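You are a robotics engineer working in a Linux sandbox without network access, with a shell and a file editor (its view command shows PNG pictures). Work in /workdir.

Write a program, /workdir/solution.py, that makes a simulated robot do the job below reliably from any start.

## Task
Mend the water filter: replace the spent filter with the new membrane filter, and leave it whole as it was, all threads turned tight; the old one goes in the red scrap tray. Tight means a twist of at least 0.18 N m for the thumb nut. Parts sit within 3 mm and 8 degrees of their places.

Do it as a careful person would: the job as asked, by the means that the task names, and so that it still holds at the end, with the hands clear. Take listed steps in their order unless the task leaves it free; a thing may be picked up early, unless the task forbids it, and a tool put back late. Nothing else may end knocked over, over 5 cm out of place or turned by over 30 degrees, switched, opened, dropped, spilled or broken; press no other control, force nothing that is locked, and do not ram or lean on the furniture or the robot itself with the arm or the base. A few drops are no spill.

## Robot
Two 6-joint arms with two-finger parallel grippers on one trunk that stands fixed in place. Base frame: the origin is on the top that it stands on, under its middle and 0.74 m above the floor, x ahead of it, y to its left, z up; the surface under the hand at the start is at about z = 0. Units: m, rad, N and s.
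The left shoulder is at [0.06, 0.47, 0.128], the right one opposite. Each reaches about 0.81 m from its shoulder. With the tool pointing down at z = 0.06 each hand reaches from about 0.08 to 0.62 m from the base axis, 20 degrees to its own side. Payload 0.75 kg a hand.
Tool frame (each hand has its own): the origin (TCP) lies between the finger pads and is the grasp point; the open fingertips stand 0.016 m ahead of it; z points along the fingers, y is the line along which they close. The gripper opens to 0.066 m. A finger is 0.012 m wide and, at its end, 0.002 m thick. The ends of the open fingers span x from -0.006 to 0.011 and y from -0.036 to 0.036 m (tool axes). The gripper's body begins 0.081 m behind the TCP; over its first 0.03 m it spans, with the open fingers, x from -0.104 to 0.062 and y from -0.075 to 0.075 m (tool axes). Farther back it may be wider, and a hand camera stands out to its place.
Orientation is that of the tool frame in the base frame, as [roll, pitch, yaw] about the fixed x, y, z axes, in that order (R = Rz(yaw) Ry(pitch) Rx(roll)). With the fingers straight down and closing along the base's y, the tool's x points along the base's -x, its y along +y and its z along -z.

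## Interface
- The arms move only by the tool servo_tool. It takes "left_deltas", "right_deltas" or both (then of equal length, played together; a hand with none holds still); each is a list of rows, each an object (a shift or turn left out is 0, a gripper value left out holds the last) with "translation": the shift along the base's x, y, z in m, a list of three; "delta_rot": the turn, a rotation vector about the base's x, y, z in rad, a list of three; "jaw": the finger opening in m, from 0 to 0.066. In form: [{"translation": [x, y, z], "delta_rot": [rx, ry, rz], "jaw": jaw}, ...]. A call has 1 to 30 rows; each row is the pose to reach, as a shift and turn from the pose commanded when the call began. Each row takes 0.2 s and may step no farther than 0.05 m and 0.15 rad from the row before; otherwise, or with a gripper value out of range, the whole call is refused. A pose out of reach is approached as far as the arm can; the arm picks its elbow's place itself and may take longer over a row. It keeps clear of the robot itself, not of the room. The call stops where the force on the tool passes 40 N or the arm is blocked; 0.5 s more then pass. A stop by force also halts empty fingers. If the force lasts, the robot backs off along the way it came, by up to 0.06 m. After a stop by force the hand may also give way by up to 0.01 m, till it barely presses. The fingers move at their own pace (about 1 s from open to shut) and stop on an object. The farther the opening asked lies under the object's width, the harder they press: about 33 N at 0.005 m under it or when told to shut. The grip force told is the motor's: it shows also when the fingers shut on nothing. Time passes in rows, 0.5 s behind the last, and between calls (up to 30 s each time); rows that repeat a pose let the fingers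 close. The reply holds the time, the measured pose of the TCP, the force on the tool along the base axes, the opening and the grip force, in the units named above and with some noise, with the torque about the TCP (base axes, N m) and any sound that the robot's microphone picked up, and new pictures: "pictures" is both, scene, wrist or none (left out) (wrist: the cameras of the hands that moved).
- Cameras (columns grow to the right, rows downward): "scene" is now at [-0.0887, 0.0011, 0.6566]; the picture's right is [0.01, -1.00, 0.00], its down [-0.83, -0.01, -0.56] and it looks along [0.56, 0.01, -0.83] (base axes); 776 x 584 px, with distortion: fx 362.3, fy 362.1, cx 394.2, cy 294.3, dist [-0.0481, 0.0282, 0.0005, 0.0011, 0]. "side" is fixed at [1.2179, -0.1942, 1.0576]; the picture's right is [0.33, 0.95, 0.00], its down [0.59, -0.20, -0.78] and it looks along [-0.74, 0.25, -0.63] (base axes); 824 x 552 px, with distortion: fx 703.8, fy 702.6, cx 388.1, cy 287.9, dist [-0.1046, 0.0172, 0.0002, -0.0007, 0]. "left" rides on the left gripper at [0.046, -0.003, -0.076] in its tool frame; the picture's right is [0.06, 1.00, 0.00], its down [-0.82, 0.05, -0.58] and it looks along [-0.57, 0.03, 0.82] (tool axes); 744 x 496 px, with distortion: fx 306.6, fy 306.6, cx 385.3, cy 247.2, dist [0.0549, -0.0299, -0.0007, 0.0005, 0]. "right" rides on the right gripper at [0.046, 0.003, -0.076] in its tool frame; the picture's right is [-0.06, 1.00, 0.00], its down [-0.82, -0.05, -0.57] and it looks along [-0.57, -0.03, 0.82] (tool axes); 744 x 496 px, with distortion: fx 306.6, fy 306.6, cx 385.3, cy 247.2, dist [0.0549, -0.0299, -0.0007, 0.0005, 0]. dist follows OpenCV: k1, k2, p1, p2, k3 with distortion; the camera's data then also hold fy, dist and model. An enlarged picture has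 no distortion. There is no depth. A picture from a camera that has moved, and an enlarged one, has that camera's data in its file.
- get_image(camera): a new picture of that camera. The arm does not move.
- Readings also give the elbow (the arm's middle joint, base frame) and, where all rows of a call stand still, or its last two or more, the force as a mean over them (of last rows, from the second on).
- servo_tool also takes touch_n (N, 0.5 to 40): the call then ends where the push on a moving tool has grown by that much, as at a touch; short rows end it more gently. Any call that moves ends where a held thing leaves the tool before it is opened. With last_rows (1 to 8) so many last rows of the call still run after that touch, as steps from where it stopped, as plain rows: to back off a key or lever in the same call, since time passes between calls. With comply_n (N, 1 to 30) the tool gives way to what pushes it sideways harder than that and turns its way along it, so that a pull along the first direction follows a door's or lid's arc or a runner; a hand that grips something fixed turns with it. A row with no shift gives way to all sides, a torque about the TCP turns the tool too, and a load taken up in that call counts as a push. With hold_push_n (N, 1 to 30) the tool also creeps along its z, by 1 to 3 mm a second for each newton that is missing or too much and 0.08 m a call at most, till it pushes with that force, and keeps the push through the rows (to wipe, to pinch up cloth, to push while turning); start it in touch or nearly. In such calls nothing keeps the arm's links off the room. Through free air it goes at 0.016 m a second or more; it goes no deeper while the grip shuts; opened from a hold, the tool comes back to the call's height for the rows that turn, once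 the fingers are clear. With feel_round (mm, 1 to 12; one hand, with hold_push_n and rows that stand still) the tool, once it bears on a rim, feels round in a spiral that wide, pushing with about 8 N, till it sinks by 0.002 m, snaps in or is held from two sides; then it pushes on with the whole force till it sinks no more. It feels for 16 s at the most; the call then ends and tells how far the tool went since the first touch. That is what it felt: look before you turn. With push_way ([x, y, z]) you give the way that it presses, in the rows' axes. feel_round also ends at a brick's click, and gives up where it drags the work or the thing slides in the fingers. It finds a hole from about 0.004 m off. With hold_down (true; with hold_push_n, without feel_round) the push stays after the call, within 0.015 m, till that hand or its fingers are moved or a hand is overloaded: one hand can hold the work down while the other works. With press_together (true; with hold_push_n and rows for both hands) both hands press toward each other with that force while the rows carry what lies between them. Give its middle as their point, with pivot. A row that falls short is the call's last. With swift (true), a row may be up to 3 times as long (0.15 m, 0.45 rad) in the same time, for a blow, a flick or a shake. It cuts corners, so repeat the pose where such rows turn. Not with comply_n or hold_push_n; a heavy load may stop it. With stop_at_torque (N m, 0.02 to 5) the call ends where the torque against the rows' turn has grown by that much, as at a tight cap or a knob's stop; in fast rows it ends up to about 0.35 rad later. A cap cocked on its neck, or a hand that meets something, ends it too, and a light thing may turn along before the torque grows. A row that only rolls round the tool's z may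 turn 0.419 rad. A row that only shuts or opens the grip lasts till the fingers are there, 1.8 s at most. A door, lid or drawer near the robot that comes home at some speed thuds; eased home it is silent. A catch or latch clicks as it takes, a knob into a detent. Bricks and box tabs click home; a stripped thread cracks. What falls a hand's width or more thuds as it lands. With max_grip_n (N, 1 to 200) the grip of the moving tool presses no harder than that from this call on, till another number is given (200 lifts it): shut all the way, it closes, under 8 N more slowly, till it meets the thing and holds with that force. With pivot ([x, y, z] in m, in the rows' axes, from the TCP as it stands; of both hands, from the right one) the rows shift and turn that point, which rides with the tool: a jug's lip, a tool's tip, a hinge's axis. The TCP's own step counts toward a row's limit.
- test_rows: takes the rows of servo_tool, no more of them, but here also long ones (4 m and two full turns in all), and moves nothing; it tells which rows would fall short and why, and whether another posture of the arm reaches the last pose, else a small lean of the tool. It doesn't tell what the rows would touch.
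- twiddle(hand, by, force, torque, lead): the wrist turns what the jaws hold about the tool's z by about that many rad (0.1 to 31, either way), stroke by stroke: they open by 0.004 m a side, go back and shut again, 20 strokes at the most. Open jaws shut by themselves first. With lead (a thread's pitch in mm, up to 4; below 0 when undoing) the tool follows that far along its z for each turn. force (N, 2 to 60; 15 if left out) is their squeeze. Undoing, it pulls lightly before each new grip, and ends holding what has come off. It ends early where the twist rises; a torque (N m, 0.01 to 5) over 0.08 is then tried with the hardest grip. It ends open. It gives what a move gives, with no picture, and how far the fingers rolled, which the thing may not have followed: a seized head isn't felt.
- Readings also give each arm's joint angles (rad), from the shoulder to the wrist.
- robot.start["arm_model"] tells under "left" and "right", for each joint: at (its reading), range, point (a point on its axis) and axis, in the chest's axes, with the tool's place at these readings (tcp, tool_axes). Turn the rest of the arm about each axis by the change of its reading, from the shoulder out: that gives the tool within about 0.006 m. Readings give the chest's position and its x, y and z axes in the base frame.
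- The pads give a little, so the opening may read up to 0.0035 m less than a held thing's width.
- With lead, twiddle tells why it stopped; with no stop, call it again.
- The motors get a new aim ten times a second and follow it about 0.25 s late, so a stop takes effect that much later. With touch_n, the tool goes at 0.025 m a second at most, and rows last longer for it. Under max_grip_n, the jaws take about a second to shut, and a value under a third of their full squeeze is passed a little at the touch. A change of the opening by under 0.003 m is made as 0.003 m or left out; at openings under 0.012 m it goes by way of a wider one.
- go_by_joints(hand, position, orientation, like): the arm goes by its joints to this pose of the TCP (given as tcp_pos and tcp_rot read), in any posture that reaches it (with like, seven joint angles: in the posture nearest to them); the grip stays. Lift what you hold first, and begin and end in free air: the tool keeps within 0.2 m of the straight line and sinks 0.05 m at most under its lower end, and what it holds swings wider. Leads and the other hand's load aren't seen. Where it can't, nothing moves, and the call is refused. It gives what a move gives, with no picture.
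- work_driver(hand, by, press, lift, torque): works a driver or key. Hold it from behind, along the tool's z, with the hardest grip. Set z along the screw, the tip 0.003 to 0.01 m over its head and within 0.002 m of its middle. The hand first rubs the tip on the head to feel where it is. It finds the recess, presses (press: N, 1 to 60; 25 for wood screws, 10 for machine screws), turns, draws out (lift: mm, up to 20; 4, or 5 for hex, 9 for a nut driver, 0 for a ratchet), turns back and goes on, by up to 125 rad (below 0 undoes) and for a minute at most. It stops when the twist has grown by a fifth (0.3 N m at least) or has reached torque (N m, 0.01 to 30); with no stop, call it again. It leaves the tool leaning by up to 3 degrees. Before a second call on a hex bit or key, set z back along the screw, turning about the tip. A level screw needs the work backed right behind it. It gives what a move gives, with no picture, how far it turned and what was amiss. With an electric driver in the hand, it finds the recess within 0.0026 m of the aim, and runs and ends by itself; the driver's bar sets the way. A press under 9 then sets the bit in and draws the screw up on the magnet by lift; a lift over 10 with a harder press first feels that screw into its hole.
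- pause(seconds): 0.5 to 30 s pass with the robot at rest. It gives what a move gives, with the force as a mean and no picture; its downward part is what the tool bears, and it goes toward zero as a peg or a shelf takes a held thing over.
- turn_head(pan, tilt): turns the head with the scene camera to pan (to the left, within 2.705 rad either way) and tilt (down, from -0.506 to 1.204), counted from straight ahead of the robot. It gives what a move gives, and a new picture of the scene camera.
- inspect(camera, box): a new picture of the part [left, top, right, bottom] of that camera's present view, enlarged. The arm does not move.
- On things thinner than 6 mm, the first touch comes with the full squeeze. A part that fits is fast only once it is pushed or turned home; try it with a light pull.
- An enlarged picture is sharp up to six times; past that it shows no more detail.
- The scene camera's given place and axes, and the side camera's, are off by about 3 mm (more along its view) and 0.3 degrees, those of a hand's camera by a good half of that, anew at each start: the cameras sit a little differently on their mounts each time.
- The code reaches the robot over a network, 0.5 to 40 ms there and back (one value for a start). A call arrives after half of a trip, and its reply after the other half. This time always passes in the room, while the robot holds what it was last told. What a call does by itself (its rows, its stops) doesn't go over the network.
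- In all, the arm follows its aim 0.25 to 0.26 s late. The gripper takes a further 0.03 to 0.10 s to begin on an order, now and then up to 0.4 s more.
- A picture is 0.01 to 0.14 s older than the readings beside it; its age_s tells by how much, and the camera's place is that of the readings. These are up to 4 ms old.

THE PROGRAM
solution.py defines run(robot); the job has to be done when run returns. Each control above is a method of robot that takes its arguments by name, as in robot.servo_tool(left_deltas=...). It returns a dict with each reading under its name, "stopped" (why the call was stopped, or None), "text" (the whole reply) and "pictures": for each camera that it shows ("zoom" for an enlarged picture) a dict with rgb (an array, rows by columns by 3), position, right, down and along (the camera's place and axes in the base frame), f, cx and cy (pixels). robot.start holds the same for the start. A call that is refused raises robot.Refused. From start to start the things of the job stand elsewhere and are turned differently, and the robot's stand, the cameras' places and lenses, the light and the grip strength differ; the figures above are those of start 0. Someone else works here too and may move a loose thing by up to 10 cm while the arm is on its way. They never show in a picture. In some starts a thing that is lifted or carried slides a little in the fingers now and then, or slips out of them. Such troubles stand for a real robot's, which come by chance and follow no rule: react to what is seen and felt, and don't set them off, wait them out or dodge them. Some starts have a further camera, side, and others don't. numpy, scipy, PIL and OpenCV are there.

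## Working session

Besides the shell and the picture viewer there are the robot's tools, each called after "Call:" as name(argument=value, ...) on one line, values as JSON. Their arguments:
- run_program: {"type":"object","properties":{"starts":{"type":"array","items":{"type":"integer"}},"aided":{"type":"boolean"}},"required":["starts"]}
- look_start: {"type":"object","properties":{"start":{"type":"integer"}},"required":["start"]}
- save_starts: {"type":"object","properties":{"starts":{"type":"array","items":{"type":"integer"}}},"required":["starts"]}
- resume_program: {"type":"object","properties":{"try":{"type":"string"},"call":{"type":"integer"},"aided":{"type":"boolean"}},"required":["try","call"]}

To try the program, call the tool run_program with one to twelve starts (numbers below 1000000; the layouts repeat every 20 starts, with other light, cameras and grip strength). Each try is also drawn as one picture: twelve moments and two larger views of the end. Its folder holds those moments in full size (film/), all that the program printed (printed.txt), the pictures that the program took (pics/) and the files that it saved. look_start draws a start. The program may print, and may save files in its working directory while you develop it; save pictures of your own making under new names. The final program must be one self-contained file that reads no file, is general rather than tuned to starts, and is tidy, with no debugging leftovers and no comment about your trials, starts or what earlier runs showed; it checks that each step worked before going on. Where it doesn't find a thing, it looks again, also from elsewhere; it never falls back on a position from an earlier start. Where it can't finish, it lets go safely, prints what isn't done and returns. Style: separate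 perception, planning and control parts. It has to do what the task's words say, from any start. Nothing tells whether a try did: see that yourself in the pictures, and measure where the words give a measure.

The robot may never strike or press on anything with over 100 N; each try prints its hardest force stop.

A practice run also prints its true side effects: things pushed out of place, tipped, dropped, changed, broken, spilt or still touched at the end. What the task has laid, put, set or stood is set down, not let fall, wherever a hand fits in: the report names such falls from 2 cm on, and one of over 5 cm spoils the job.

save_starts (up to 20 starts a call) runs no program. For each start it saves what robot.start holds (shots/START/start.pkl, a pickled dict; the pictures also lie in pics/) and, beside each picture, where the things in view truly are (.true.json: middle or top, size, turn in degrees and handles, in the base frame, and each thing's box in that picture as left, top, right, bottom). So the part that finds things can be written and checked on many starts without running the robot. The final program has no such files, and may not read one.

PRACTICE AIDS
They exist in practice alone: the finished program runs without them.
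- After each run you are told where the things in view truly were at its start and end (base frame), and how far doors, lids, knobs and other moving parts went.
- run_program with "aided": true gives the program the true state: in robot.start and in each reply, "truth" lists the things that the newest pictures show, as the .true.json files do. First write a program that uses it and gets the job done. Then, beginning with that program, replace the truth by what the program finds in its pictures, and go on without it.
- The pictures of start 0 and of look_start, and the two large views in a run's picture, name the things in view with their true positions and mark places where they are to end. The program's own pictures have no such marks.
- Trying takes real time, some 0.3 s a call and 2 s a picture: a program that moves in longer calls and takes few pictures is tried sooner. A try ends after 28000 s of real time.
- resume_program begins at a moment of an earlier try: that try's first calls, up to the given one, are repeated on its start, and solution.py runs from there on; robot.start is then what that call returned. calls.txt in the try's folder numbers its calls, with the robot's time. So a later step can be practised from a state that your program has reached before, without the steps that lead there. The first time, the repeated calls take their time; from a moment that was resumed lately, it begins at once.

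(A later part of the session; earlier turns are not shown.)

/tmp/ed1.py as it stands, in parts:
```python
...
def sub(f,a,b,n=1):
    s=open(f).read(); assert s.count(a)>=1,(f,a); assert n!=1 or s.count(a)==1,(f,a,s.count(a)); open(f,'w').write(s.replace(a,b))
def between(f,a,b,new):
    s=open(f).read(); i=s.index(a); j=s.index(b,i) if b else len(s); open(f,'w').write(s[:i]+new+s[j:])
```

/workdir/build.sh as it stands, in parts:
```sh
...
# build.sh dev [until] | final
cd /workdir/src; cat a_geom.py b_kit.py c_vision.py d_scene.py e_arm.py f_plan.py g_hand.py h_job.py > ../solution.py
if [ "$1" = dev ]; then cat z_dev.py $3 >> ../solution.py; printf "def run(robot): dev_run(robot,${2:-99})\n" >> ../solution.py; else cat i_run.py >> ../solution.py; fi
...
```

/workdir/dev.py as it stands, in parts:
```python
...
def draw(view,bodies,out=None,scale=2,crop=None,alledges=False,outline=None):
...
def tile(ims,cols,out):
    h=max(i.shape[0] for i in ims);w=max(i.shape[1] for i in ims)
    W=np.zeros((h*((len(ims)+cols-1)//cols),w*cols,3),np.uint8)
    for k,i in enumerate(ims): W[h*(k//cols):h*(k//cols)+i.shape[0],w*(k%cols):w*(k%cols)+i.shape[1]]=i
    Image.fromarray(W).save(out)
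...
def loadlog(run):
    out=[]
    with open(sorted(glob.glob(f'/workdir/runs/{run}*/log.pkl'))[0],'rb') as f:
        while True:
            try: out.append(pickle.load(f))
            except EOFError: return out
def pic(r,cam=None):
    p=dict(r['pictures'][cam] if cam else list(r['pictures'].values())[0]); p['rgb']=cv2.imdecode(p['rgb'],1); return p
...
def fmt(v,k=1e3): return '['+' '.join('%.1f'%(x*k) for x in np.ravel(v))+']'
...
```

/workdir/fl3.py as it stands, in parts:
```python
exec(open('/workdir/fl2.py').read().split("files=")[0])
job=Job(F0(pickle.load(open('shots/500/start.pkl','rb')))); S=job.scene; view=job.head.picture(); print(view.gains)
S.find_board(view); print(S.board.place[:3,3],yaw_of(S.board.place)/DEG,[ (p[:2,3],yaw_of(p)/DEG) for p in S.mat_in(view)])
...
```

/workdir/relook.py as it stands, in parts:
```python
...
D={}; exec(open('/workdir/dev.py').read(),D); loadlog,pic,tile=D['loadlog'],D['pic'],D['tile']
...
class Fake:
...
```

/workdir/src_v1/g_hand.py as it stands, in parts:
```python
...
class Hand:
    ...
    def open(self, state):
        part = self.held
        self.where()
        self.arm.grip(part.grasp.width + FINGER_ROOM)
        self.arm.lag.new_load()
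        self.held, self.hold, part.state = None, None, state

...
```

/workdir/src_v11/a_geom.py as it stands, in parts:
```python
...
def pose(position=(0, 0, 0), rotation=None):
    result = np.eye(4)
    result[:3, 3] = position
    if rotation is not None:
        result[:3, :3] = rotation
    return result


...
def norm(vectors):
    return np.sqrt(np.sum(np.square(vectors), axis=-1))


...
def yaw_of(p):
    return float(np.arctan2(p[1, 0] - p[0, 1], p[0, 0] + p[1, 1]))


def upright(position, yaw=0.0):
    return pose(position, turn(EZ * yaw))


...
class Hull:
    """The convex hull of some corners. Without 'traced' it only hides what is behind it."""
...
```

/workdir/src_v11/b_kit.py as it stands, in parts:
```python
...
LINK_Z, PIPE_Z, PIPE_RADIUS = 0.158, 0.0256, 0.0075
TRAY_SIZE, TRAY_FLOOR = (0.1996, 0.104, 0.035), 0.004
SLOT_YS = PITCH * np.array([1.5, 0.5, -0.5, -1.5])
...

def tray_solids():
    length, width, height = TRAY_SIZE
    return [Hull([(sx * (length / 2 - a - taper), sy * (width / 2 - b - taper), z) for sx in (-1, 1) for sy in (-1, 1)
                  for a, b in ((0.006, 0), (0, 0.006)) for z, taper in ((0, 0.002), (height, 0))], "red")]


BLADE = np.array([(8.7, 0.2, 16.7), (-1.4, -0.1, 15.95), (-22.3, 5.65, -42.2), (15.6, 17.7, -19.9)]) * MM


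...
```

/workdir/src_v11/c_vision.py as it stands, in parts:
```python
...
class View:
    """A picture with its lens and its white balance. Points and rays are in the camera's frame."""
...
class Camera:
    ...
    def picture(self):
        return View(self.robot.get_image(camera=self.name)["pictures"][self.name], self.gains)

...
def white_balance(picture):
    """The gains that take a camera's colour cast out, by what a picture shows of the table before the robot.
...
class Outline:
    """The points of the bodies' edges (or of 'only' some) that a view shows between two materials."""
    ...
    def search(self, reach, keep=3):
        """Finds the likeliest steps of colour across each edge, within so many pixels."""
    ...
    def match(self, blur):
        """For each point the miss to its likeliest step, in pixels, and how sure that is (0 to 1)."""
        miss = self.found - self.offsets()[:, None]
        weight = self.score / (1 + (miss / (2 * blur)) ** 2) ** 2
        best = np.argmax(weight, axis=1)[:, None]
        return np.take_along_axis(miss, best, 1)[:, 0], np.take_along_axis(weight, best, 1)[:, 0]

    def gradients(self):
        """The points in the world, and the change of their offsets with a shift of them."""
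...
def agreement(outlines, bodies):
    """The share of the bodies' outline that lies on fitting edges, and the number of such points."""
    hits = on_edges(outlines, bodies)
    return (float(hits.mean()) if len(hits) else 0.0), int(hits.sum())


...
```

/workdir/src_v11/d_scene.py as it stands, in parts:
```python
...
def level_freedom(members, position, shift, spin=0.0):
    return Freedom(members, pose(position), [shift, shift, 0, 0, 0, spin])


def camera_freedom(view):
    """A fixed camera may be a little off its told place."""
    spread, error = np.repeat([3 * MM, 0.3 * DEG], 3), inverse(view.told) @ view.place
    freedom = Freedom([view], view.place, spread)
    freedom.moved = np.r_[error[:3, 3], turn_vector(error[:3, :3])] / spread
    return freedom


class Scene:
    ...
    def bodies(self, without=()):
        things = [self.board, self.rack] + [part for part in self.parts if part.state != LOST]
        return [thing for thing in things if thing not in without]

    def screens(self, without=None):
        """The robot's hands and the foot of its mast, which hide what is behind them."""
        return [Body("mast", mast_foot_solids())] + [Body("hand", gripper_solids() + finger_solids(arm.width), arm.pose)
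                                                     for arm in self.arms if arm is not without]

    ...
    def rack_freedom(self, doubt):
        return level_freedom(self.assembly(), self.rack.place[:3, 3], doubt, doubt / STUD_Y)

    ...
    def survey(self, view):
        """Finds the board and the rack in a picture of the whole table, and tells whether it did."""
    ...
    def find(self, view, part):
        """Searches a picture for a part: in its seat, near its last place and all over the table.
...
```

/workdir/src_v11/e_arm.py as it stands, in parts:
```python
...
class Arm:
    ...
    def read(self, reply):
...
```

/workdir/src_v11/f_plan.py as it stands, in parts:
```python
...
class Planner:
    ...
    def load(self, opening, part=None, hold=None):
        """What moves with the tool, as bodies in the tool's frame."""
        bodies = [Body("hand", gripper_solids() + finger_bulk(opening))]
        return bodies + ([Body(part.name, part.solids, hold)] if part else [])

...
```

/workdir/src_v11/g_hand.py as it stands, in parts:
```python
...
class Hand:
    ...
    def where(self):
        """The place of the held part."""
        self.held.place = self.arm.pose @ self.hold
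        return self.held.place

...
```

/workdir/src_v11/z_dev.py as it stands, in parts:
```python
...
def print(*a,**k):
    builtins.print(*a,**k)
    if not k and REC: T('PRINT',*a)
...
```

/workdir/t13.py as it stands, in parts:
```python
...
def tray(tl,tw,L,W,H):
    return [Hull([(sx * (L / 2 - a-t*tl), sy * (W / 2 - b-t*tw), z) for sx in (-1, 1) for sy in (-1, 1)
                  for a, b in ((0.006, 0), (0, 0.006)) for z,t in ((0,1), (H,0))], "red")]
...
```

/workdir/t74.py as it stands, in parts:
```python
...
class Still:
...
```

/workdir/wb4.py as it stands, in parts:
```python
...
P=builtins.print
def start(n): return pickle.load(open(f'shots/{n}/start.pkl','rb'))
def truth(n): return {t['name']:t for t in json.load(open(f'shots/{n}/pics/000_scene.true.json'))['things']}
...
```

```bash
cd /workdir; cat wb4.py | head -30; cat > t77.py <<'EOF'
exec(open('t74.py').read().split("ns=[n")[0])
ns=[n for n in sorted(map(int,os.listdir('shots')))][int(B[0])::4]
rows=[]
for n in ns:
    st=start(n); tr=truth(n); job=Job(Still(st)); S=job.scene; view=job.head.picture(); S.survey(view)
    off=S.board.place[:2,3]-tr['blue kit board']['centre'][:2]
    part=S.tray; t=tr['red scrap tray']
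    part.place=upright((*(np.array(t['centre'][:2])+off),MAT_TOP),S and yaw_of(S.board.place)); part.state=LOOSE
    p0=part.place.copy()
    o=fit([(view,S.bodies()+S.screens())],[level_freedom([part],part.centre,0.00001,0.03)],(6,3),[part])[0]
    o=Outline(view,S.bodies()+S.screens(),4.0,[part]); o.search(5); miss,w=o.match(2)
    red=o.sides==MATERIAL['red']; sign=np.where(red[:,0],1,-1)
    pts,sl=o.gradients()
    for p,m,ww,s,g,sd in zip(o.points,miss,w,sign,norm(sl),o.sides): rows.append((n,*p,m*s,ww,g,sd.sum()-MATERIAL['red']))
    P(n,t['centre'],t['size'],t['yaw'],fmt(part.centre),yaw_of(part.place)/DEG,flush=True)
pickle.dump(np.array(rows),open(f'v/tr77_{B[0]}.pkl','wb'))
EOF
export OMP_NUM_THREADS=1; (timeout 550 python3 t77.py 0 > v/t77a.txt 2>&1 & timeout 550 python3 t77.py 1 > v/t77b.txt 2>&1; wait); head -8 v/t77a.txt; tail -3 v/t77b.txt
```

```text
# truth of the colour cast: median tint of pixels that truly show the table and the mat
import sys; A=sys.argv[1:]; sys.argv=sys.argv[:1]
exec(open('relook.py').read().split("if __name__")[0])
import json
P=builtins.print
def start(n): return pickle.load(open(f'shots/{n}/start.pkl','rb'))
def truth(n): return {t['name']:t for t in json.load(open(f'shots/{n}/pics/000_scene.true.json'))['things']}
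def true_tint(p,tr):
    v=View(p,np.ones(3,np.float32)); c=np.array(tr['blue kit board']['centre'])*(1,1,0)
    out=[]
    for name,pts in (('table',np.vstack([grid(np.arange(-0.23,-0.175,0.005),np.r_[np.arange(-0.3,-0.08,0.005),np.arange(0.08,0.3,0.005)],[0]),grid(np.arange(0.18,0.3,0.005),np.arange(-0.35,0.05,0.005),[0]),grid(np.arange(-0.1,0.15,0.005),np.r_[np.arange(0.36,0.42,0.005),np.arange(-0.42,-0.36,0.005)],[0])])),
                     ('mat',grid(np.arange(-0.135,0.135,0.004),np.arange(-0.32,0.2,0.004),[MAT_TOP]))):
        q=apply(inverse(v.place),pts+c); px=v.project(q); ok=v.contains(px)&(q[:,2]>0.4*norm(q))
        col=v.colours(px[ok]); f=colour_features(col); sat=col.max(1)>=250
        f=f[(f[:,2]>4.3)&~sat]
        if name=='mat': f=f[(f[:,1]-f[:,0]>0.15+(out[1]-out[0]))&(f[:,1]-f[:,0]<0.8+(out[1]-out[0]))]
        m=np.median(f,axis=0) if len(f)>20 else np.full(3,np.nan)
        out+=[*m,len(f)]
    return np.array(out)
if __name__=='__main__':
    G=pickle.load(open('v/tints.pkl','rb')) if os.path.exists('v/tints.pkl') else {}
    R=[]
    for n in sorted(map(int,os.listdir('shots'))):
        s=start(n); tr=truth(n)
        for k,c in enumerate(('scene','left','right')):
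            p=s['pictures'][c]
            if (n,c) not in G: G[n,c]=true_tint(p,tr)
            g=Camera(type('R',(),dict(start=s)),c).gains; est=-np.log(g[[0,2]])/1.07
            t=G[n,c]; a=t[:2]-PLAIN_COLOURS[0][0]; b=t[4:6]-PLAIN_COLOURS[1][0]
            R.append((n,k,*est,*a,*b,t[2],t[6],t[3],t[7],np.nanmin([norm(est-a),norm(est-b),norm(est-(a+b)/2)])))
0 [0.31, 0.263, 0.027] [0.105, 0.2, 0.035] -90.0 [312.3 264.8 26.5] -0.07477583864522587
4 [0.31, 0.213, 0.027] [0.105, 0.2, 0.035] -90.0 [312.1 207.9 26.5] -0.17912626515643199
8 [0.31, 0.263, 0.027] [0.105, 0.2, 0.035] -90.0 [314.0 262.6 26.5] -0.17410785129834783
12 [0.31, 0.263, 0.027] [0.105, 0.2, 0.035] -90.0 [315.2 266.5 26.5] -0.08894951454457063
16 [0.31, 0.263, 0.027] [0.105, 0.2, 0.035] -90.0 [313.7 262.2 26.5] 0.20688488557156232
134 [0.31, 0.263, 0.027] [0.105, 0.2, 0.035] -90.0 [309.4 262.9 26.5] 0.06894102961515367
503 [0.31, 0.263, 0.027] [0.105, 0.2, 0.035] -90.0 [310.0 263.2 26.5] -0.09086217489365221
507 [0.31, 0.263, 0.027] [0.105, 0.2, 0.035] -90.0 [313.8 265.7 26.5] -0.04282511422423384
668 [0.31, 0.263, 0.027] [0.105, 0.2, 0.035] -90.0 [309.0 270.9 26.5] -0.011019086931130554
672 [0.31, 0.263, 0.027] [0.105, 0.2, 0.035] -90.0 [309.4 270.7 26.5] 0.28979148612574557
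676 [0.31, 0.263, 0.027] [0.105, 0.2, 0.035] -90.0 [310.5 265.1 26.5] -0.22805999462240079
```

```bash
cd /workdir; python3 - <<'EOF'
import pickle,numpy as np
R=np.vstack([pickle.load(open(f'v/tr77_{k}.pkl','rb')) for k in (0,1)])
n,x,y,z,m,w,g,mat=R.T
def show(name,s):
    ok=s&(w>0.1)
    if s.sum(): print('%-14s n%5d found %.2f  miss px %.2f +-%.2f  mm %.2f'%(name,s.sum(),ok.sum()/s.sum(),np.median(m[ok]),m[ok].std(),np.median(m[ok]/g[ok])*1e3), np.bincount(mat[s].astype(int)).nonzero()[0])
top=z>0.034; bot=z<0.001
for lab,zz in (('top',top),('bot',bot),('mid',~top&~bot)):
    show(lab+' +x',zz&(x>0.096)); show(lab+' -x',zz&(x<-0.096)); show(lab+' +y',zz&(y>0.048)); show(lab+' -y',zz&(y<-0.048))
EOF
```

```text
top +x         n  884 found 0.76  miss px -0.92 +-0.56  mm -2.02 [3]
top -x         n   53 found 0.66  miss px 0.26 +-0.35  mm 0.50 [3]
top +y         n 1503 found 0.99  miss px -0.29 +-0.30  mm -0.57 [2 3]
top -y         n   71 found 0.66  miss px 0.39 +-0.69  mm 0.73 [3]
bot -x         n  918 found 1.00  miss px -0.07 +-0.32  mm -0.14 [3]
bot -y         n 1566 found 0.90  miss px 0.38 +-0.18  mm 0.79 [3]
mid -x         n  202 found 0.97  miss px 0.63 +-0.38  mm 1.13 [3]
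mid -y         n  180 found 0.97  miss px 0.33 +-0.19  mm 0.70 [3]
```

```bash
cd /workdir; ls runs | tail -30; cat relook.py | head -50; ls runs/$(ls runs | tail -1) | head
```

```text
021_start124
021_start125
021_start126
021_start127
021_start128
021_start129
021_start130
021_start131
022_start123
022_start127
022_start65
022_start79
022_start80
022_start92
023_start132
023_start133
023_start134
023_start135
023_start136
023_start137
023_start138
023_start139
023_start140
023_start141
023_start142
023_start143
026_start134
026_start500
026_start544
026_start617
"""relook.py RUN N [N...]: redo the logged looks with the present code and draw them"""
import sys,os,pickle,glob
import numpy as np
from PIL import Image
np.set_printoptions(precision=2,suppress=True,linewidth=200)
src=''.join(open(f'/workdir/{os.environ.get("SRC","src")}/{f}.py').read() for f in 'a_geom b_kit c_vision d_scene e_arm f_plan g_hand h_job z_dev'.split())
exec(compile(src,'src','exec'))
D={}; exec(open('/workdir/dev.py').read(),D); loadlog,pic,tile=D['loadlog'],D['pic'],D['tile']
D.update({k:v for k,v in globals().items() if k in('Outline','cast','apply','inverse')}); draw=D['draw']
class Fake:
    Refused=Exception
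    def __init__(s,L):
        s.start=dict(L[0][4]); s.start['pictures']={c:pic(L[0][4],c) for c in L[0][4]['pictures']}
def looks(run):
    out={}
    with open(sorted(glob.glob(f'/workdir/runs/{run}*/looks.pkl'))[0],'rb') as f:
        while True:
            try: l=pickle.load(f); out[l[0]]=l
            except EOFError: return out
def setup(run):
    L=loadlog(run); number=run.split('start')[1].split('_')[0]
    F=Fake(L)
    if 'arm_model' not in F.start or F.start['clock']>0.5: F.start=pickle.load(open(f'/workdir/ck/{number}.start','rb'))
    return {l[0]:l for l in L},looks(run),F
def prepare(ctx,n):
    L,K,F=ctx; _,side,names,st=K[n]; job=Job(F); restore(job,st); h=job.hands[side]
    return job,h,View(pic(L[n][4]),h.camera.gains) if 'v6' not in os.environ.get('SRC','') else View(pic(L[n][4])),[p for p in job.scene.parts if p.name in names]
if __name__=='__main__':
    ctx=setup(sys.argv[1]); ims=[]
    for n in map(int,sys.argv[2:]):
        job,h,view,parts=prepare(ctx,n); pre=h.arm.pose
        ok=h.locate(view,parts); print(n,ok,fpose(difference(h.arm.pose,pre)),[(b.name,)+agreement(h.outlines,[b]) for b in job.scene.bodies() if agreement(h.outlines,[b])[1]])
        ims.append(draw(view,job.scene.bodies()+[h.fingers],scale=1))
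    tile(ims,min(2,len(ims)),'/workdir/v/relook.png')
calls.txt
film
film.png
log.pkl
looks.pkl
pics
printed.txt
solution.py
trace.txt
```

```bash
cd /workdir; ls runs/026_start500/pics | head -50; cat runs/026_start500/trace.txt | head -60; cat dev.py
```

```text
000_left.json
000_left.png
000_right.json
000_right.png
000_scene.json
000_scene.png
000_side.json
000_side.png
001_scene.json
001_scene.png
005_scene.json
005_scene.png
006_scene.json
006_scene.png
007_scene.json
007_scene.png
008_scene.json
008_scene.png
009_left.json
009_left.png
011_right.json
011_right.png
016_left.json
016_left.png
019_left.json
019_left.png
022_right.json
022_right.png
025_right.json
025_right.png
026_scene.json
026_scene.png
027_zoom.json
027_zoom.png
030_left.json
030_left.png
031_scene.json
031_scene.png
032_zoom.json
032_zoom.png
038_right.json
038_right.png
040_right.json
040_right.png
058_right.json
058_right.png
061_right.json
061_right.png
063_right.json
063_right.png
#0 t0 ===== 0 look the kit over
#1 t0 survey 1 True [322.5 -6.0 0.0] [1.0640262 1.        0.9398264] [ 0.59 -0.05 -0.8 ]
#2 t4 l move [-84.4 378.7 306.9] miss [1.9 -2.7 -6.9][1.0 0.8 -0.1]
#3 t7 r move [-84.3 -366.3 309.0] miss [1.8 2.3 -9.0][-1.3 0.8 0.1]
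#4 t7 survey 2 True [322.7 -6.1 0.0] [1.0640262 1.        0.9398264] [ 0.59 -0.05 -0.8 ]
#5 t9 survey 3 True [322.5 -6.3 0.0] [1.0594819 1.        0.9398264] [ 0.61  0.12 -0.78]
#6 t11 survey 4 True [323.1 -6.4 0.0] [1.0594819 1.        0.9398264] [ 0.44 -0.09 -0.89]
#7 t13 survey 5 True [323.3 -6.2 0.0] [1.0594819 1.        0.9398264] [ 0.54 -0.   -0.84]
#7 t13    find True loose scrap tray:-
#8 t13 l look True 0.78/362 corr [4.5 1.0 -0.6][0.6 1.9 2.7] |
#10 t18 r look True 0.87/348 corr [-1.2 2.9 0.8][2.3 3.7 -1.9] |
#12 t24 l go [1.6 260.0 285.6] miss [-0.6 -0.0 0.4][-0.1 0.1 0.1] q [ 0.71 -0.07  1.45 -0.01  1.73 -0.92] lean 0
#13 t24 l look True 0.90/862 corr [-1.2 0.1 4.1][-0.4 -0.1 -0.2] |
#14 t30 l go [-83.7 376.3 300.6] miss [0.3 0.3 -0.6][-0.1 0.0 -0.0] q [ 0.54 -0.5   1.8  -0.01  1.82  0.49] lean 0
#15 t30 l look True 0.73/346 corr [1.6 -0.9 0.3][0.0 -0.1 -0.0] |
#16 t36 r go [-1.0 -260.1 284.9] miss [-0.1 0.1 1.1][0.4 0.0 0.2] q [ 0.71 -0.1   1.48 -0.07  1.72 -0.91] lean 0
#17 t36 r look True 0.92/823 corr [-1.5 -2.7 3.0][0.6 -0.4 0.0] |
#18 t41 r go [-83.6 -363.3 299.6] miss [0.2 -0.4 0.4][-0.2 0.1 0.0] q [ 0.57 -0.48  1.79 -0.07  1.81  0.51] lean 0
#19 t41 r look True 0.84/302 corr [1.1 0.8 1.2][0.0 -0.1 0.0] |
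#21 t41    find False loose scrap tray:-
#22 t47 l go [-50.3 268.4 219.5] miss [1.2 -0.7 0.5][-0.0 -0.1 0.3] q [ 0.8  -0.23  1.84 -0.01  1.5   0.75] lean 0
#23 t47 l look True 0.78/444 corr [-0.2 0.1 -0.1][-0.0 0.0 0.0] |
#23 t47    find True loose scrap tray:-
#25 t47    find True loose new filter:-
#25 t47    label +-0 new filter:-
#26 t57 checkpoint 1
#26 t57 ===== 1 pull the right pipe link off
#27 t59 l go [-83.9 376.6 300.2] miss [-0.0 -0.3 -0.2][0.1 0.2 0.1] q [ 0.53 -0.5   1.8  -0.01  1.81  0.48] lean 0
#28 t64 r go [-0.7 -61.2 228.7] miss [0.5 0.7 1.3][0.4 -0.2 -0.0] q [ 1.04  0.46  0.93 -0.07  1.74 -0.58] lean 0
#29 t64 r look True 0.96/779 corr [-2.8 0.2 -0.6][-0.0 0.0 0.0] | right pipe link:- 0.98/138;
#30 t66 r move [-1.0 -58.9 210.9] miss [0.9 -1.7 1.0][-0.1 0.0 -0.1]
#31 t66 r look True 0.96/793 corr [0.2 0.3 -0.2][-0.0 -0.0 0.0] | right pipe link:- 0.96/151;
#32 t67 r settle [0.6 -1.9 1.2][-0.1 0.1 -0.1] -> [1.3 0.4 -0.1][0.3 -0.2 0.1]
#33 t69 r move [1.1 -60.0 184.4] miss [-1.3 -0.6 0.5][-0.2 -0.3 -0.1]
#40 t75 r settle [-1.2 -0.6 0.5][-0.2 -0.3 -0.1] -> [-0.3 0.3 0.0][0.1 -0.3 -0.0]
#42 t77 r grip (0,) moved [-0.1 -0.2 -0.8][-0.1 0.0 -0.0] w 0.0112
#43 t79      !! servo_tool None pop
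#43 t79 r move [-0.3 -61.8 197.5] miss [0.4 0.8 1.6][0.1 -0.1 -0.0]
#44 t80 r move [-0.2 -62.0 213.8] miss [0.3 0.9 0.3][0.1 -0.1 0.2]
#45 t82 r move [-0.5 -62.1 228.7] miss [0.6 1.1 0.4][0.1 -0.1 0.2]
#46 t82 r look True 0.98/391 corr [-0.2 0.4 0.0][-0.1 0.0 0.1] | right pipe link:- 0.80/66; hold [-0.0 0.0 -0.1][-0.1 -0.1 0.0]
#47 t88 r go [-131.4 -268.0 80.4] miss [0.1 0.2 -0.3][0.0 -0.0 -0.0] q [ 1.04 -0.26  2.37 -0.07  1.01 -0.59] lean 0
#48 t88 r look True 0.99/210 corr [0.6 -0.1 -0.1][0.0 -0.1 0.1] | right pipe link:- 1.00/106; hold [0.0 0.0 -0.0][0.0 -0.0 -0.0]
#49 t90 r move [-131.7 -266.6 41.1] miss [0.4 -1.2 -2.0][-0.2 0.1 0.2]
#50 t90 r look True 1.00/151 corr [0.2 0.0 -0.2][0.0 0.0 0.0] | right pipe link:- 1.00/106; hold [0.0 -0.0 -0.1][0.0 -0.0 -0.0]
#50 t90 r settle [0.1 -1.3 -1.8][-0.2 0.2 0.2] -> [0.1 -1.3 -1.8][-0.2 0.2 0.2]
#51 t92 r push -3.0 moved [-0.2 -0.2 -0.3][-0.0 0.0 -0.0] [-131.7 -266.8 40.6] F [2.3, 0.9, 6.7] w 0.0112
#52 t93 r push -4.5 moved [-0.8 -0.5 -3.0][-0.4 0.4 -0.1] [-132.5 -267.3 37.6] F [0.3, 0.7, 3.7] w 0.0112
#53 t94 r push -4.5 moved [-0.5 -0.5 -1.8][-0.1 0.1 0.1] [-132.9 -267.8 35.8] F [0.9, 0.9, 6.4] w 0.0112
#54 t95 r push -4.5 moved [0.1 0.2 -0.7][-0.0 0.1 -0.0] [-132.9 -267.6 35.1] F [-1.7, -4.2, 7.8] w 0.0112
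#56 t97 r grip (0.031,) moved [-0.6 0.5 -0.2][0.2 0.2 -0.0] w 0.0311
#57 t98 r move [-133.6 -267.5 78.2] miss [0.9 0.3 1.7][0.3 -0.3 -0.1]
#58 t98 r look True 0.99/419 corr [-0.1 -0.1 -0.0][0.1 -0.0 -0.0] | right pipe link:- 1.00/139;
#59 t100 checkpoint 2
#59 t100 PRINT calls 59 clock 99.5 real 371
import pickle, json, glob, time, sys
import numpy as np, cv2
from PIL import Image
np.set_printoptions(precision=2,suppress=True,linewidth=200)
for f in ('a_geom','b_kit','c_vision','d_scene'): exec(open(f'/workdir/src/{f}.py').read())
def loadpic(base):
    base=base.replace('.png','')
    p=json.load(open(base+'.json')); p['rgb']=np.array(Image.open(base+'.png').convert('RGB')); return p
def assembled_old(rack=(0.32,-0.005,0)):
    K=pose(rack)
    B=[Body('kit',kit_solids(),K.copy()),Body('ring',ring_solids(),K.copy())]
    for i,m in enumerate(['white','blue','brown','green']):
        B.append(Body('f%d'%i,filter_solids(m),K@pose((0,(1.5-i)*d('pitch'),d('fil_z')))))
    B.append(Body('new',filter_solids('yellow'),K@pose((d('board_at'),d('ring_y'),d('board_z')))))
    B.append(Body('bar',bar_solids(),K@pose((0,0,d('bar_z')))))
    for s in(-1,1):
        B.append(Body('nut%d'%s,nut_solids(),K@pose((0,s*d('stud_y'),d('nut_z')))))
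        B.append(Body('link%d'%s,link_solids(),K@pose((0,s*d('pitch'),d('link_z')))))
    B.append(Body('tray',tray_solids(),K@pose((d('board_at'),d('tray_at'),d('board_z')))))
    return B
def draw(view,bodies,out=None,scale=2,crop=None,alledges=False,outline=None):
    im=view.rgb.astype(np.uint8)
    x0,y0,x1,y1=crop or (0,0,*view.size)
    im=cv2.resize(im[y0:y1,x0:x1],None,fx=scale,fy=scale,interpolation=cv2.INTER_CUBIC)
    def dot(p,c,r=1):
        q=((np.array(p)-(x0,y0)+0.5)*scale-0.5)
        if np.all(np.abs(q)<1e4): cv2.circle(im,tuple(int(round(v*16)) for v in q),int(r*16),c,-1,cv2.LINE_AA,4)
    if alledges:
        for b in bodies:
            eye=apply(inverse(b.place),view.place[:3,3])
            for s in b.solids:
                P=apply(inverse(view.place)@b.place,s.edges(eye)[0][::alledges])
                P=P[P[:,2]>0.4*norm(P)]
                if not len(P): continue
                dep,_,_=cast(view,bodies,unit(P))
                for p in view.project(P[dep>norm(P)-0.0006]): dot(p,(255,0,255),0.6)
    else:
        o=outline
        if o is None: o=Outline(view,bodies); o.search(4)
        miss,w=o.match(0.8); off=o.offsets()
        for p,n,m,ww,f in zip(o.pixels,o.normal,miss,w,off):
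            dot(p+n*f,(0,255,0) if abs(m)<0.5 and ww>0.1 else (255,255,0) if abs(m)<1.2 and ww>0.1 else (255,0,255),0.9)
    if out: Image.fromarray(im).save(out)
    return im
def tile(ims,cols,out):
    h=max(i.shape[0] for i in ims);w=max(i.shape[1] for i in ims)
    W=np.zeros((h*((len(ims)+cols-1)//cols),w*cols,3),np.uint8)
    for k,i in enumerate(ims): W[h*(k//cols):h*(k//cols)+i.shape[0],w*(k%cols):w*(k%cols)+i.shape[1]]=i
    Image.fromarray(W).save(out)
exec(open('/workdir/src/e_arm.py').read())
def loadlog(run):
    out=[]
    with open(sorted(glob.glob(f'/workdir/runs/{run}*/log.pkl'))[0],'rb') as f:
        while True:
            try: out.append(pickle.load(f))
            except EOFError: return out
def pic(r,cam=None):
    p=dict(r['pictures'][cam] if cam else list(r['pictures'].values())[0]); p['rgb']=cv2.imdecode(p['rgb'],1); return p
def tool(r,h): return pose(r[h+'_tcp_pos'],Rotation.from_euler('xyz',r[h+'_tcp_rot']).as_matrix())
def fmt(v,k=1e3): return '['+' '.join('%.1f'%(x*k) for x in np.ravel(v))+']'
def fpose(e): return fmt(e[:3])+fmt(e[3:],1/DEG)
```

```bash
cd /workdir; cat > t78.py <<'EOF'
import sys; A=sys.argv[1:]; sys.argv=sys.argv[:1]
exec(open('relook.py').read().split("if __name__")[0])
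P=builtins.print
def trayviews(run):
    L=loadlog(run); F=Fake(L); job=Job(F); S=job.scene
    out=[]
    for k,l in enumerate(L):
        if l[2]=='inspect':
            v=View(pic(L[k-1][4]),job.head.gains); S.survey(v); z=View(pic(l[4]),job.head.gains); z.place=v.place
            S.tray.place=S.board.place@pose((0,-RING_Y,MAT_TOP)); ok=S.find(z,S.tray); S.tray.state=LOOSE
            o=fit([(z,S.bodies())],[level_freedom([S.tray],S.tray.centre,0.004,0.04)],(12,6,3),[S.tray])
            P(run,ok,agreement(o,[S.tray]))
            out.append(draw(z,None,scale=1,outline=o[0])); break
    return out
ims=[]
for r in A: ims+=trayviews(r)
tile(ims,2,'v/tz.png')
EOF
OMP_NUM_THREADS=1 python3 t78.py 026_start500 026_start617; python3 -c "
from PIL import Image; print(Image.open('/workdir/v/tz.png').size)"
```

```text
026_start500 False (0.6648936170212766, 125)
026_start617 True (0.8895027624309392, 161)
(1552, 584)
```

View /workdir/v/tz.png

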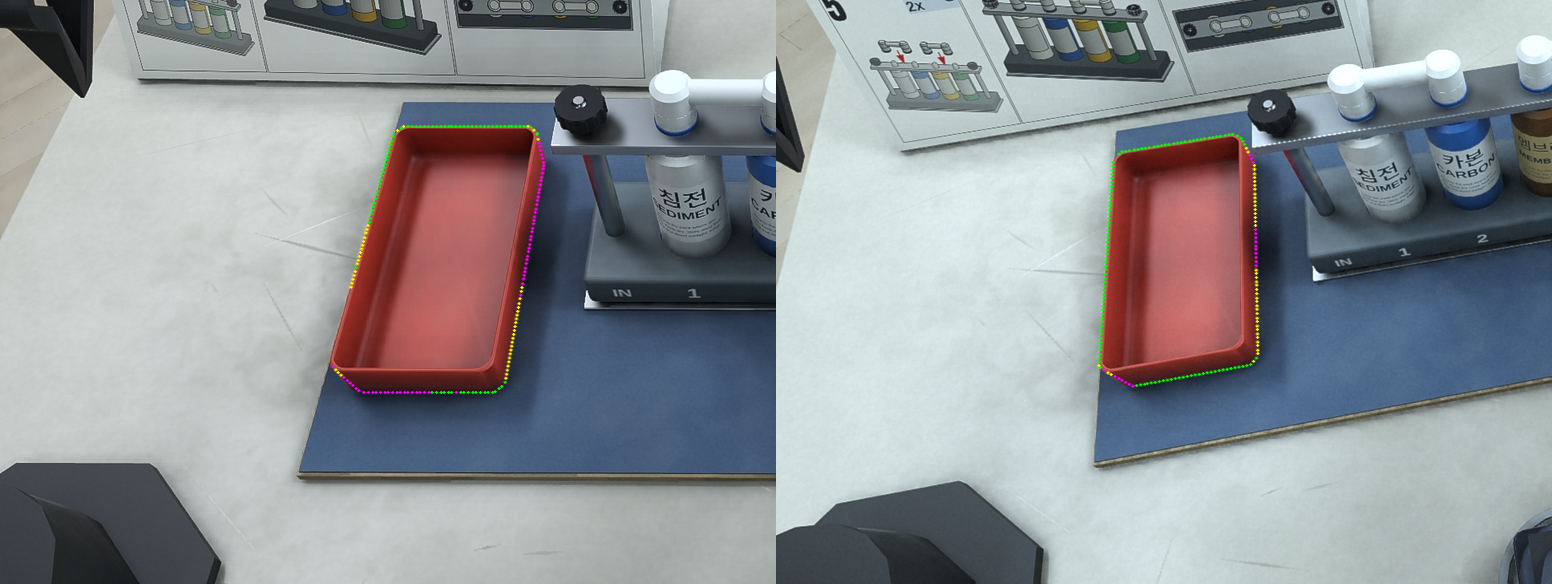

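```bash
cd /workdir; cat > t79.py <<'EOF'
import sys; A=sys.argv[1:]; sys.argv=sys.argv[:1]
exec(open('relook.py').read().split("if __name__")[0])
P=builtins.print
loadpic=D['loadpic']
class F2:
    Refused=Exception
    def __init__(s,st): s.start=st
base=pickle.load(open('shots/500/start.pkl','rb'))
cases=[]
for d in sorted(glob.glob('runs/023_start*')+glob.glob('runs/021_start*')+glob.glob('runs/026_start*')):
    zs=sorted(glob.glob(d+'/pics/*_zoom.png'))
    if not zs: continue
    k=int(os.path.basename(zs[0])[:3]); sp=loadpic(d+'/pics/%03d_scene'%(k-1)); zp=loadpic(zs[0])
    g=white_balance(sp); S=Scene(); v=View(sp,g)
    if not S.survey(v): continue
    z=View(zp,g); z.place=v.place
    S.tray.place=S.board.place@pose((0,-RING_Y,MAT_TOP)); ok=S.find(z,S.tray)
    if not ok: S.find(v,S.tray)
    S.tray.state=LOOSE
    fit([(z,S.bodies())],[camera_freedom(z),level_freedom([S.tray],S.tray.centre,0.004,0.04),S.rack_freedom(0.001)],(12,6,3))
    cases.append((d,S,z,v)); P(d,ok,flush=True)
pickle.dump(cases,open('v/traycases.pkl','wb'))
EOF
OMP_NUM_THREADS=1 timeout 570 python3 t79.py
```

```text
runs/023_start132 False
runs/023_start133 True
runs/023_start135 True
runs/023_start136 True
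runs/023_start137 True
runs/023_start138 True
runs/023_start139 True
runs/023_start140 True
runs/023_start141 True
runs/023_start142 True
runs/023_start143 True
runs/026_start134 True
runs/026_start500 False
runs/026_start544 True
runs/026_start617 True
```

```bash
cd /workdir; cat > t80.py <<'EOF'
import sys; A=sys.argv[1:]; sys.argv=sys.argv[:1]
exec(open('relook.py').read().split("if __name__")[0])
P=builtins.print
cases=pickle.load(open('v/traycases.pkl','rb'))
def solids(length,width,height,taper,cut):
    return [Hull([(sx * (length / 2 - a - t), sy * (width / 2 - b - t), z) for sx in (-1, 1) for sy in (-1, 1)
                  for a, b in ((cut, 0), (0, cut)) for z, t in ((0, taper), (height, 0))], "red")]
def score(p,verbose=False):
    s=[];rows=[]
    for d,S,z,v in cases:
        keep=S.tray.place; S.tray.solids=solids(*p)
        o=fit([(z,S.bodies())],[level_freedom([S.tray],S.tray.centre,0.004,0.04)],(6,3),[S.tray])
        s.append(agreement(o,[S.tray])[0])
        if verbose:
            o=Outline(z,S.bodies(),4.0,[S.tray]); o.search(5); miss,w=o.match(2); red=o.sides==MATERIAL['red']; sign=np.where(red[:,0],1,-1); pts,sl=o.gradients()
            for q,m,ww,sg,g in zip(o.points,miss,w,sign,norm(sl)): rows.append((*q,m*sg,ww,g))
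        S.tray.place=keep
    P(fmt(p),'mean %.3f min %.3f'%(np.mean(s),min(s)),np.round(s,2),flush=True)
    if verbose:
        x,y,zz,m,w,g=np.array(rows).T
        def show(name,s):
            ok=s&(w>0.1)
            if ok.sum(): P('   %-8s n%5d found %.2f  miss px %.2f +-%.2f  mm %.2f'%(name,s.sum(),ok.sum()/s.sum(),np.median(m[ok]),m[ok].std(),np.median(m[ok]/g[ok])*1e3))
        top=zz>p[2]-0.0005; bot=zz<0.0005
        for lab,k in (('top',top),('bot',bot),('mid',~top&~bot)):
            show(lab+' +x',k&(x>0.096)); show(lab+' -x',k&(x<-0.096)); show(lab+' +y',k&(y>0.049)); show(lab+' -y',k&(y<-0.049)); show(lab+' corner',k&(abs(y)<0.049)&(abs(x)<0.096))
for p in eval(A[0]): score(np.array(p)*MM,True)
EOF
OMP_NUM_THREADS=1 timeout 570 python3 t80.py "[(199.6,104,35,2,6),(200,105,35,0,6),(199,104,34,0,6)]"
```

```text
[199.6 104.0 35.0 2.0 6.0] mean 0.700 min 0.578 [0.58 0.85 0.65 0.76 0.67 0.67 0.68 0.63 0.68 0.65 0.66 0.9  0.58 0.63 0.9 ]
   top +x   n  489 found 1.00  miss px -0.00 +-0.21  mm -0.00
   top -x   n   24 found 0.92  miss px 0.68 +-0.65  mm 0.40
   top +y   n  796 found 0.89  miss px 0.07 +-0.18  mm 0.04
   top -y   n   19 found 1.00  miss px 0.55 +-0.67  mm 0.41
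   bot -x   n  485 found 0.91  miss px -0.07 +-0.22  mm -0.05
   bot -y   n  800 found 0.87  miss px 1.44 +-0.62  mm 1.01
   bot corner n   29 found 1.00  miss px 0.73 +-0.40  mm 0.51
   mid -x   n  112 found 0.71  miss px 2.04 +-0.93  mm 1.27
   mid -y   n  112 found 0.98  miss px 1.25 +-0.98  mm 0.94
[200.0 105.0 35.0 0.0 6.0] mean 0.567 min 0.495 [0.5  0.52 0.52 0.72 0.53 0.53 0.52 0.53 0.52 0.51 0.53 0.8  0.53 0.73 0.49]
   top +x   n  493 found 1.00  miss px 0.02 +-0.22  mm 0.02
   top -x   n   26 found 1.00  miss px -0.07 +-0.44  mm -0.04
   top +y   n  894 found 1.00  miss px -0.03 +-0.22  mm -0.02
   top -y   n   23 found 1.00  miss px 0.07 +-0.45  mm 0.05
   bot -x   n  533 found 0.18  miss px -2.98 +-0.42  mm -2.14
   bot +y   n    2 found 1.00  miss px -1.12 +-0.12  mm -0.82
   bot -y   n  839 found 0.79  miss px -2.37 +-0.79  mm -1.67
   mid -x   n  106 found 0.77  miss px -0.42 +-0.72  mm -0.27
   mid +y   n   12 found 1.00  miss px -0.92 +-0.34  mm -0.66
   mid -y   n  105 found 1.00  miss px -0.98 +-0.59  mm -0.72
[199.0 104.0 34.0 0.0 6.0] mean 0.873 min 0.777 [0.78 0.93 0.9  0.86 0.96 0.8  0.93 0.8  0.92 0.78 0.81 0.97 0.8  0.91 0.91]
   top +x   n  490 found 1.00  miss px -0.14 +-0.25  mm -0.10
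   top -x   n   24 found 0.75  miss px 1.63 +-0.38  mm 0.99
   top +y   n  764 found 0.99  miss px -0.07 +-0.22  mm -0.04
   top -y   n   21 found 1.00  miss px 0.84 +-0.24  mm 0.64
   bot -x   n  526 found 0.88  miss px -0.66 +-0.34  mm -0.46
   bot +y   n    2 found 1.00  miss px 1.15 +-0.18  mm 0.84
   bot -y   n  833 found 0.91  miss px -0.32 +-0.33  mm -0.23
   mid -x   n  101 found 0.91  miss px 1.21 +-0.86  mm 0.79
   mid +y   n   12 found 0.92  miss px 1.20 +-0.25  mm 0.86
   mid -y   n  102 found 1.00  miss px 0.23 +-0.21  mm 0.17
```

```bash
cd /workdir; python3 - <<'EOF'
s=open('t80.py').read()
s=s.replace("def solids(length,width,height,taper,cut):","def solids(length,width,height,taper,cut,knee):").replace("((0, taper), (height, 0))","((0, taper), (knee, 0), (height, 0))").replace("bot=zz<0.0005","bot=zz<p[5]+0.0005")
open('t81.py','w').write(s)
EOF
export OMP_NUM_THREADS=1; (timeout 570 python3 t81.py "[(200,105,35,4,6,4),(200,105,35,3,6,3),(200,105,35,4,5,3.5)]" > v/a.txt & timeout 570 python3 t81.py "[(200,105,35,5,6,5),(200,105,35,4,7,4),(200,105,34.5,3,5,3)]" > v/b.txt; wait); cat v/a.txt v/b.txt
```

```text
[200.0 105.0 35.0 4.0 6.0 4.0] mean 0.865 min 0.760 [0.78 0.93 0.9  0.86 0.97 0.81 0.91 0.82 0.88 0.76 0.84 0.97 0.79 0.93 0.84]
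   top +x   n  498 found 1.00  miss px -0.10 +-0.22  mm -0.08
   top -x   n   24 found 0.96  miss px -0.01 +-0.30  mm -0.01
   top +y   n  848 found 1.00  miss px -0.11 +-0.24  mm -0.07
   top -y   n   30 found 1.00  miss px -0.18 +-0.41  mm -0.14
   bot -x   n  535 found 0.86  miss px -0.71 +-0.37  mm -0.49
   bot +y   n    4 found 1.00  miss px -0.33 +-0.63  mm -0.23
   bot -y   n  840 found 0.90  miss px -0.50 +-0.44  mm -0.35
   mid -x   n   95 found 0.85  miss px -0.13 +-0.72  mm -0.09
   mid +y   n   12 found 1.00  miss px -0.21 +-0.29  mm -0.15
   mid -y   n   96 found 0.98  miss px -0.93 +-0.38  mm -0.69
[200.0 105.0 35.0 3.0 6.0 3.0] mean 0.742 min 0.604 [0.68 0.63 0.72 0.78 0.78 0.68 0.69 0.74 0.72 0.75 0.74 0.97 0.76 0.9  0.6 ]
   top +x   n  492 found 1.00  miss px -0.04 +-0.22  mm -0.03
   top -x   n   22 found 1.00  miss px -0.05 +-0.36  mm -0.03
   top +y   n  885 found 1.00  miss px -0.07 +-0.24  mm -0.04
   top -y   n   20 found 1.00  miss px 0.09 +-0.37  mm 0.07
   bot -x   n  535 found 0.79  miss px -1.42 +-0.44  mm -0.96
   bot +y   n    4 found 0.75  miss px -0.46 +-0.20  mm -0.32
   bot -y   n  841 found 0.89  miss px -0.98 +-0.60  mm -0.69
   mid -x   n   96 found 0.83  miss px -0.14 +-0.63  mm -0.08
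   mid +y   n   12 found 1.00  miss px -0.53 +-0.37  mm -0.38
   mid -y   n  102 found 0.98  miss px -0.88 +-0.45  mm -0.65
[200.0 105.0 35.0 4.0 5.0 3.5] mean 0.773 min 0.679 [0.71 0.8  0.79 0.8  0.9  0.68 0.84 0.69 0.73 0.71 0.72 0.93 0.71 0.88 0.7 ]
   top +x   n  507 found 1.00  miss px -0.13 +-0.37  mm -0.11
   top -x   n   22 found 0.95  miss px -1.16 +-0.43  mm -0.76
   top +y   n  882 found 1.00  miss px -0.07 +-0.32  mm -0.05
   top -y   n   21 found 1.00  miss px -0.83 +-0.45  mm -0.64
   bot -x   n  549 found 0.84  miss px -0.98 +-0.51  mm -0.68
   bot +y   n    2 found 0.50  miss px -1.22 +-0.00  mm -0.85
   bot -y   n  849 found 0.90  miss px -0.75 +-0.61  mm -0.53
   mid -x   n   96 found 0.77  miss px -1.15 +-0.62  mm -0.72
   mid +y   n   10 found 1.00  miss px -1.15 +-0.20  mm -0.85
   mid -y   n  102 found 0.95  miss px -1.48 +-0.52  mm -1.09
[200.0 105.0 35.0 5.0 6.0 5.0] mean 0.925 min 0.830 [0.83 0.95 0.95 0.87 1.   0.94 0.96 0.91 0.95 0.9  0.96 0.98 0.85 0.94 0.9 ]
   top +x   n  493 found 1.00  miss px -0.05 +-0.20  mm -0.04
   top -x   n   24 found 0.92  miss px 0.07 +-0.27  mm 0.04
   top +y   n  838 found 0.99  miss px -0.06 +-0.24  mm -0.04
   top -y   n   19 found 1.00  miss px 0.08 +-0.37  mm 0.06
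   bot -x   n  537 found 0.90  miss px -0.20 +-0.32  mm -0.14
   bot +y   n    3 found 1.00  miss px -0.13 +-0.04  mm -0.10
   bot -y   n  843 found 0.91  miss px -0.12 +-0.36  mm -0.08
   mid -x   n   91 found 0.89  miss px -0.21 +-0.66  mm -0.14
   mid +y   n   12 found 1.00  miss px -0.15 +-0.39  mm -0.11
   mid -y   n   94 found 0.97  miss px -0.99 +-0.39  mm -0.74
[200.0 105.0 35.0 4.0 7.0 4.0] mean 0.879 min 0.789 [0.8  0.93 0.91 0.88 0.98 0.82 0.94 0.83 0.89 0.79 0.84 0.97 0.79 0.92 0.9 ]
   top +x   n  488 found 1.00  miss px -0.08 +-0.22  mm -0.06
   top -x   n   23 found 0.96  miss px 1.09 +-0.42  mm 0.70
   top +y   n  832 found 0.99  miss px -0.12 +-0.20  mm -0.08
   top -y   n   19 found 1.00  miss px 0.65 +-0.54  mm 0.49
   bot -x   n  526 found 0.86  miss px -0.68 +-0.36  mm -0.48
   bot +y   n    2 found 1.00  miss px 0.48 +-0.09  mm 0.35
   bot -y   n  827 found 0.90  miss px -0.49 +-0.40  mm -0.34
   mid -x   n   94 found 0.88  miss px 0.68 +-0.90  mm 0.46
   mid +y   n   11 found 0.91  miss px 0.53 +-0.17  mm 0.37
   mid -y   n   94 found 1.00  miss px -0.43 +-0.36  mm -0.32
[200.0 105.0 34.5 3.0 5.0 3.0] mean 0.815 min 0.706 [0.74 0.85 0.86 0.82 0.92 0.73 0.88 0.74 0.81 0.73 0.78 0.95 0.71 0.9  0.8 ]
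   top +x   n  506 found 1.00  miss px -0.14 +-0.36  mm -0.11
   top -x   n   23 found 0.91  miss px -0.93 +-0.34  mm -0.54
   top +y   n  866 found 1.00  miss px -0.08 +-0.31  mm -0.05
   top -y   n   22 found 1.00  miss px -0.78 +-0.32  mm -0.58
   bot -x   n  549 found 0.86  miss px -0.72 +-0.48  mm -0.49
   bot +y   n    3 found 1.00  miss px -1.10 +-0.20  mm -0.77
   bot -y   n  845 found 0.90  miss px -0.62 +-0.56  mm -0.44
   mid -x   n   97 found 0.82  miss px -1.03 +-0.60  mm -0.64
   mid +y   n   12 found 1.00  miss px -0.96 +-0.26  mm -0.70
   mid -y   n   96 found 0.98  miss px -1.41 +-0.49  mm -1.04
```

```bash
cd /workdir/src; grep -n "TRAY_\|tray" *.py | grep -v z_dev; python3 - <<'EOF'
exec(open('/tmp/ed1.py').read())
sub('b_kit.py','TRAY_SIZE, TRAY_FLOOR = (0.1996, 0.104, 0.035), 0.004','TRAY_SIZE, TRAY_FLOOR = (0.200, 0.105, 0.035), 0.004')
between('b_kit.py','def tray_solids():','BLADE = ','''def tray_solids():
    length, width, height = TRAY_SIZE
    return [Hull([(sx * (length / 2 - a - bevel), sy * (width / 2 - b - bevel), z) for sx in (-1, 1) for sy in (-1, 1)
                  for a, b in ((0.0063, 0), (0, 0.0063)) for z, bevel in ((0, 0.0052), (0.0052, 0), (height, 0))],
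                 "red")]


''')
EOF
cat /tmp/ed1.py; sed -n 92,108p b_kit.py
```

```text
a_geom.py:2:filter in the scrap tray, sets the new one in, and builds everything up again with the nuts tight.
b_kit.py:41:TRAY_SIZE, TRAY_FLOOR = (0.1996, 0.104, 0.035), 0.004
b_kit.py:97:def tray_solids():
b_kit.py:98:    length, width, height = TRAY_SIZE
d_scene.py:92:        self.tray = Part("scrap tray", tray_solids(), "red", [(STANDING, np.pi)])
d_scene.py:111:        self.parts = [self.tray, self.fresh, self.bar, *self.filters,
d_scene.py:170:        """Whether a loose part at most grazes the other things; the board's ring and the tray are hollow."""
d_scene.py:171:        others = self.bodies([part, self.board, self.tray] + [self.spent] * (part is self.tray))
d_scene.py:174:    def in_tray(self, part):
d_scene.py:175:        return bool(np.all(np.abs(apply(inverse(self.tray.place), part.centre)[:2]) < np.array(TRAY_SIZE[:2]) / 2))
f_plan.py:132:            astray = abs(wrapped(heading_of(places[-1] @ grip) - heading))
f_plan.py:133:            cost = abs(lean) + 0.05 * (lean < 0) + 2 * askew + 0.2 * astray
h_job.py:31:                ("put the spent filter in the scrap tray", self.scrap_filter, ()),
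h_job.py:94:        for part, y in ((scene.tray, -RING_Y), (scene.fresh, RING_Y)):
h_job.py:96:        scene.find(view, scene.tray)
h_job.py:106:        self.search(scene.tray)
h_job.py:203:        taken = [scene.spent.stand_in(scene.tray.place)] + self.bar_room * (part is not scene.bar)
h_job.py:339:        hand, spent, tray = self.use("left"), self.scene.spent, self.scene.tray
h_job.py:340:        if spent.state != LOOSE or not self.scene.in_tray(spent):
h_job.py:343:            hand.set_down(lambda: upright(tray.place[:3, 3] + EZ * TRAY_FLOOR, yaw), tray)
import re
def sub(f,a,b,n=1):
    s=open(f).read(); assert s.count(a)>=1,(f,a); assert n!=1 or s.count(a)==1,(f,a,s.count(a)); open(f,'w').write(s.replace(a,b))
def between(f,a,b,new):
    s=open(f).read(); i=s.index(a); j=s.index(b,i) if b else len(s); open(f,'w').write(s[:i]+new+s[j:])
        solids.append(Round([(0.0125, 0.0046), (0.0125, 0.031), (0.0097, 0.034)], "white", pose((0, y, 0))))
        solids.append(Round([(0.01245, 0), (0.01245, 0.0046)], "seal", pose((0, y, 0))))
    return solids


def tray_solids():
    length, width, height = TRAY_SIZE
    return [Hull([(sx * (length / 2 - a - bevel), sy * (width / 2 - b - bevel), z) for sx in (-1, 1) for sy in (-1, 1)
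                  for a, b in ((0.0063, 0), (0, 0.0063)) for z, bevel in ((0, 0.0052), (0.0052, 0), (height, 0))],
                 "red")]


BLADE = np.array([(8.7, 0.2, 16.7), (-1.4, -0.1, 15.95), (-22.3, 5.65, -42.2), (15.6, 17.7, -19.9)]) * MM


def on_both_fingers(corners, opening, material, traced=False):
    return [Hull((corners + (0, opening / 2, 0)) * (1, side, 1), material, traced) for side in (-1, 1)]
```

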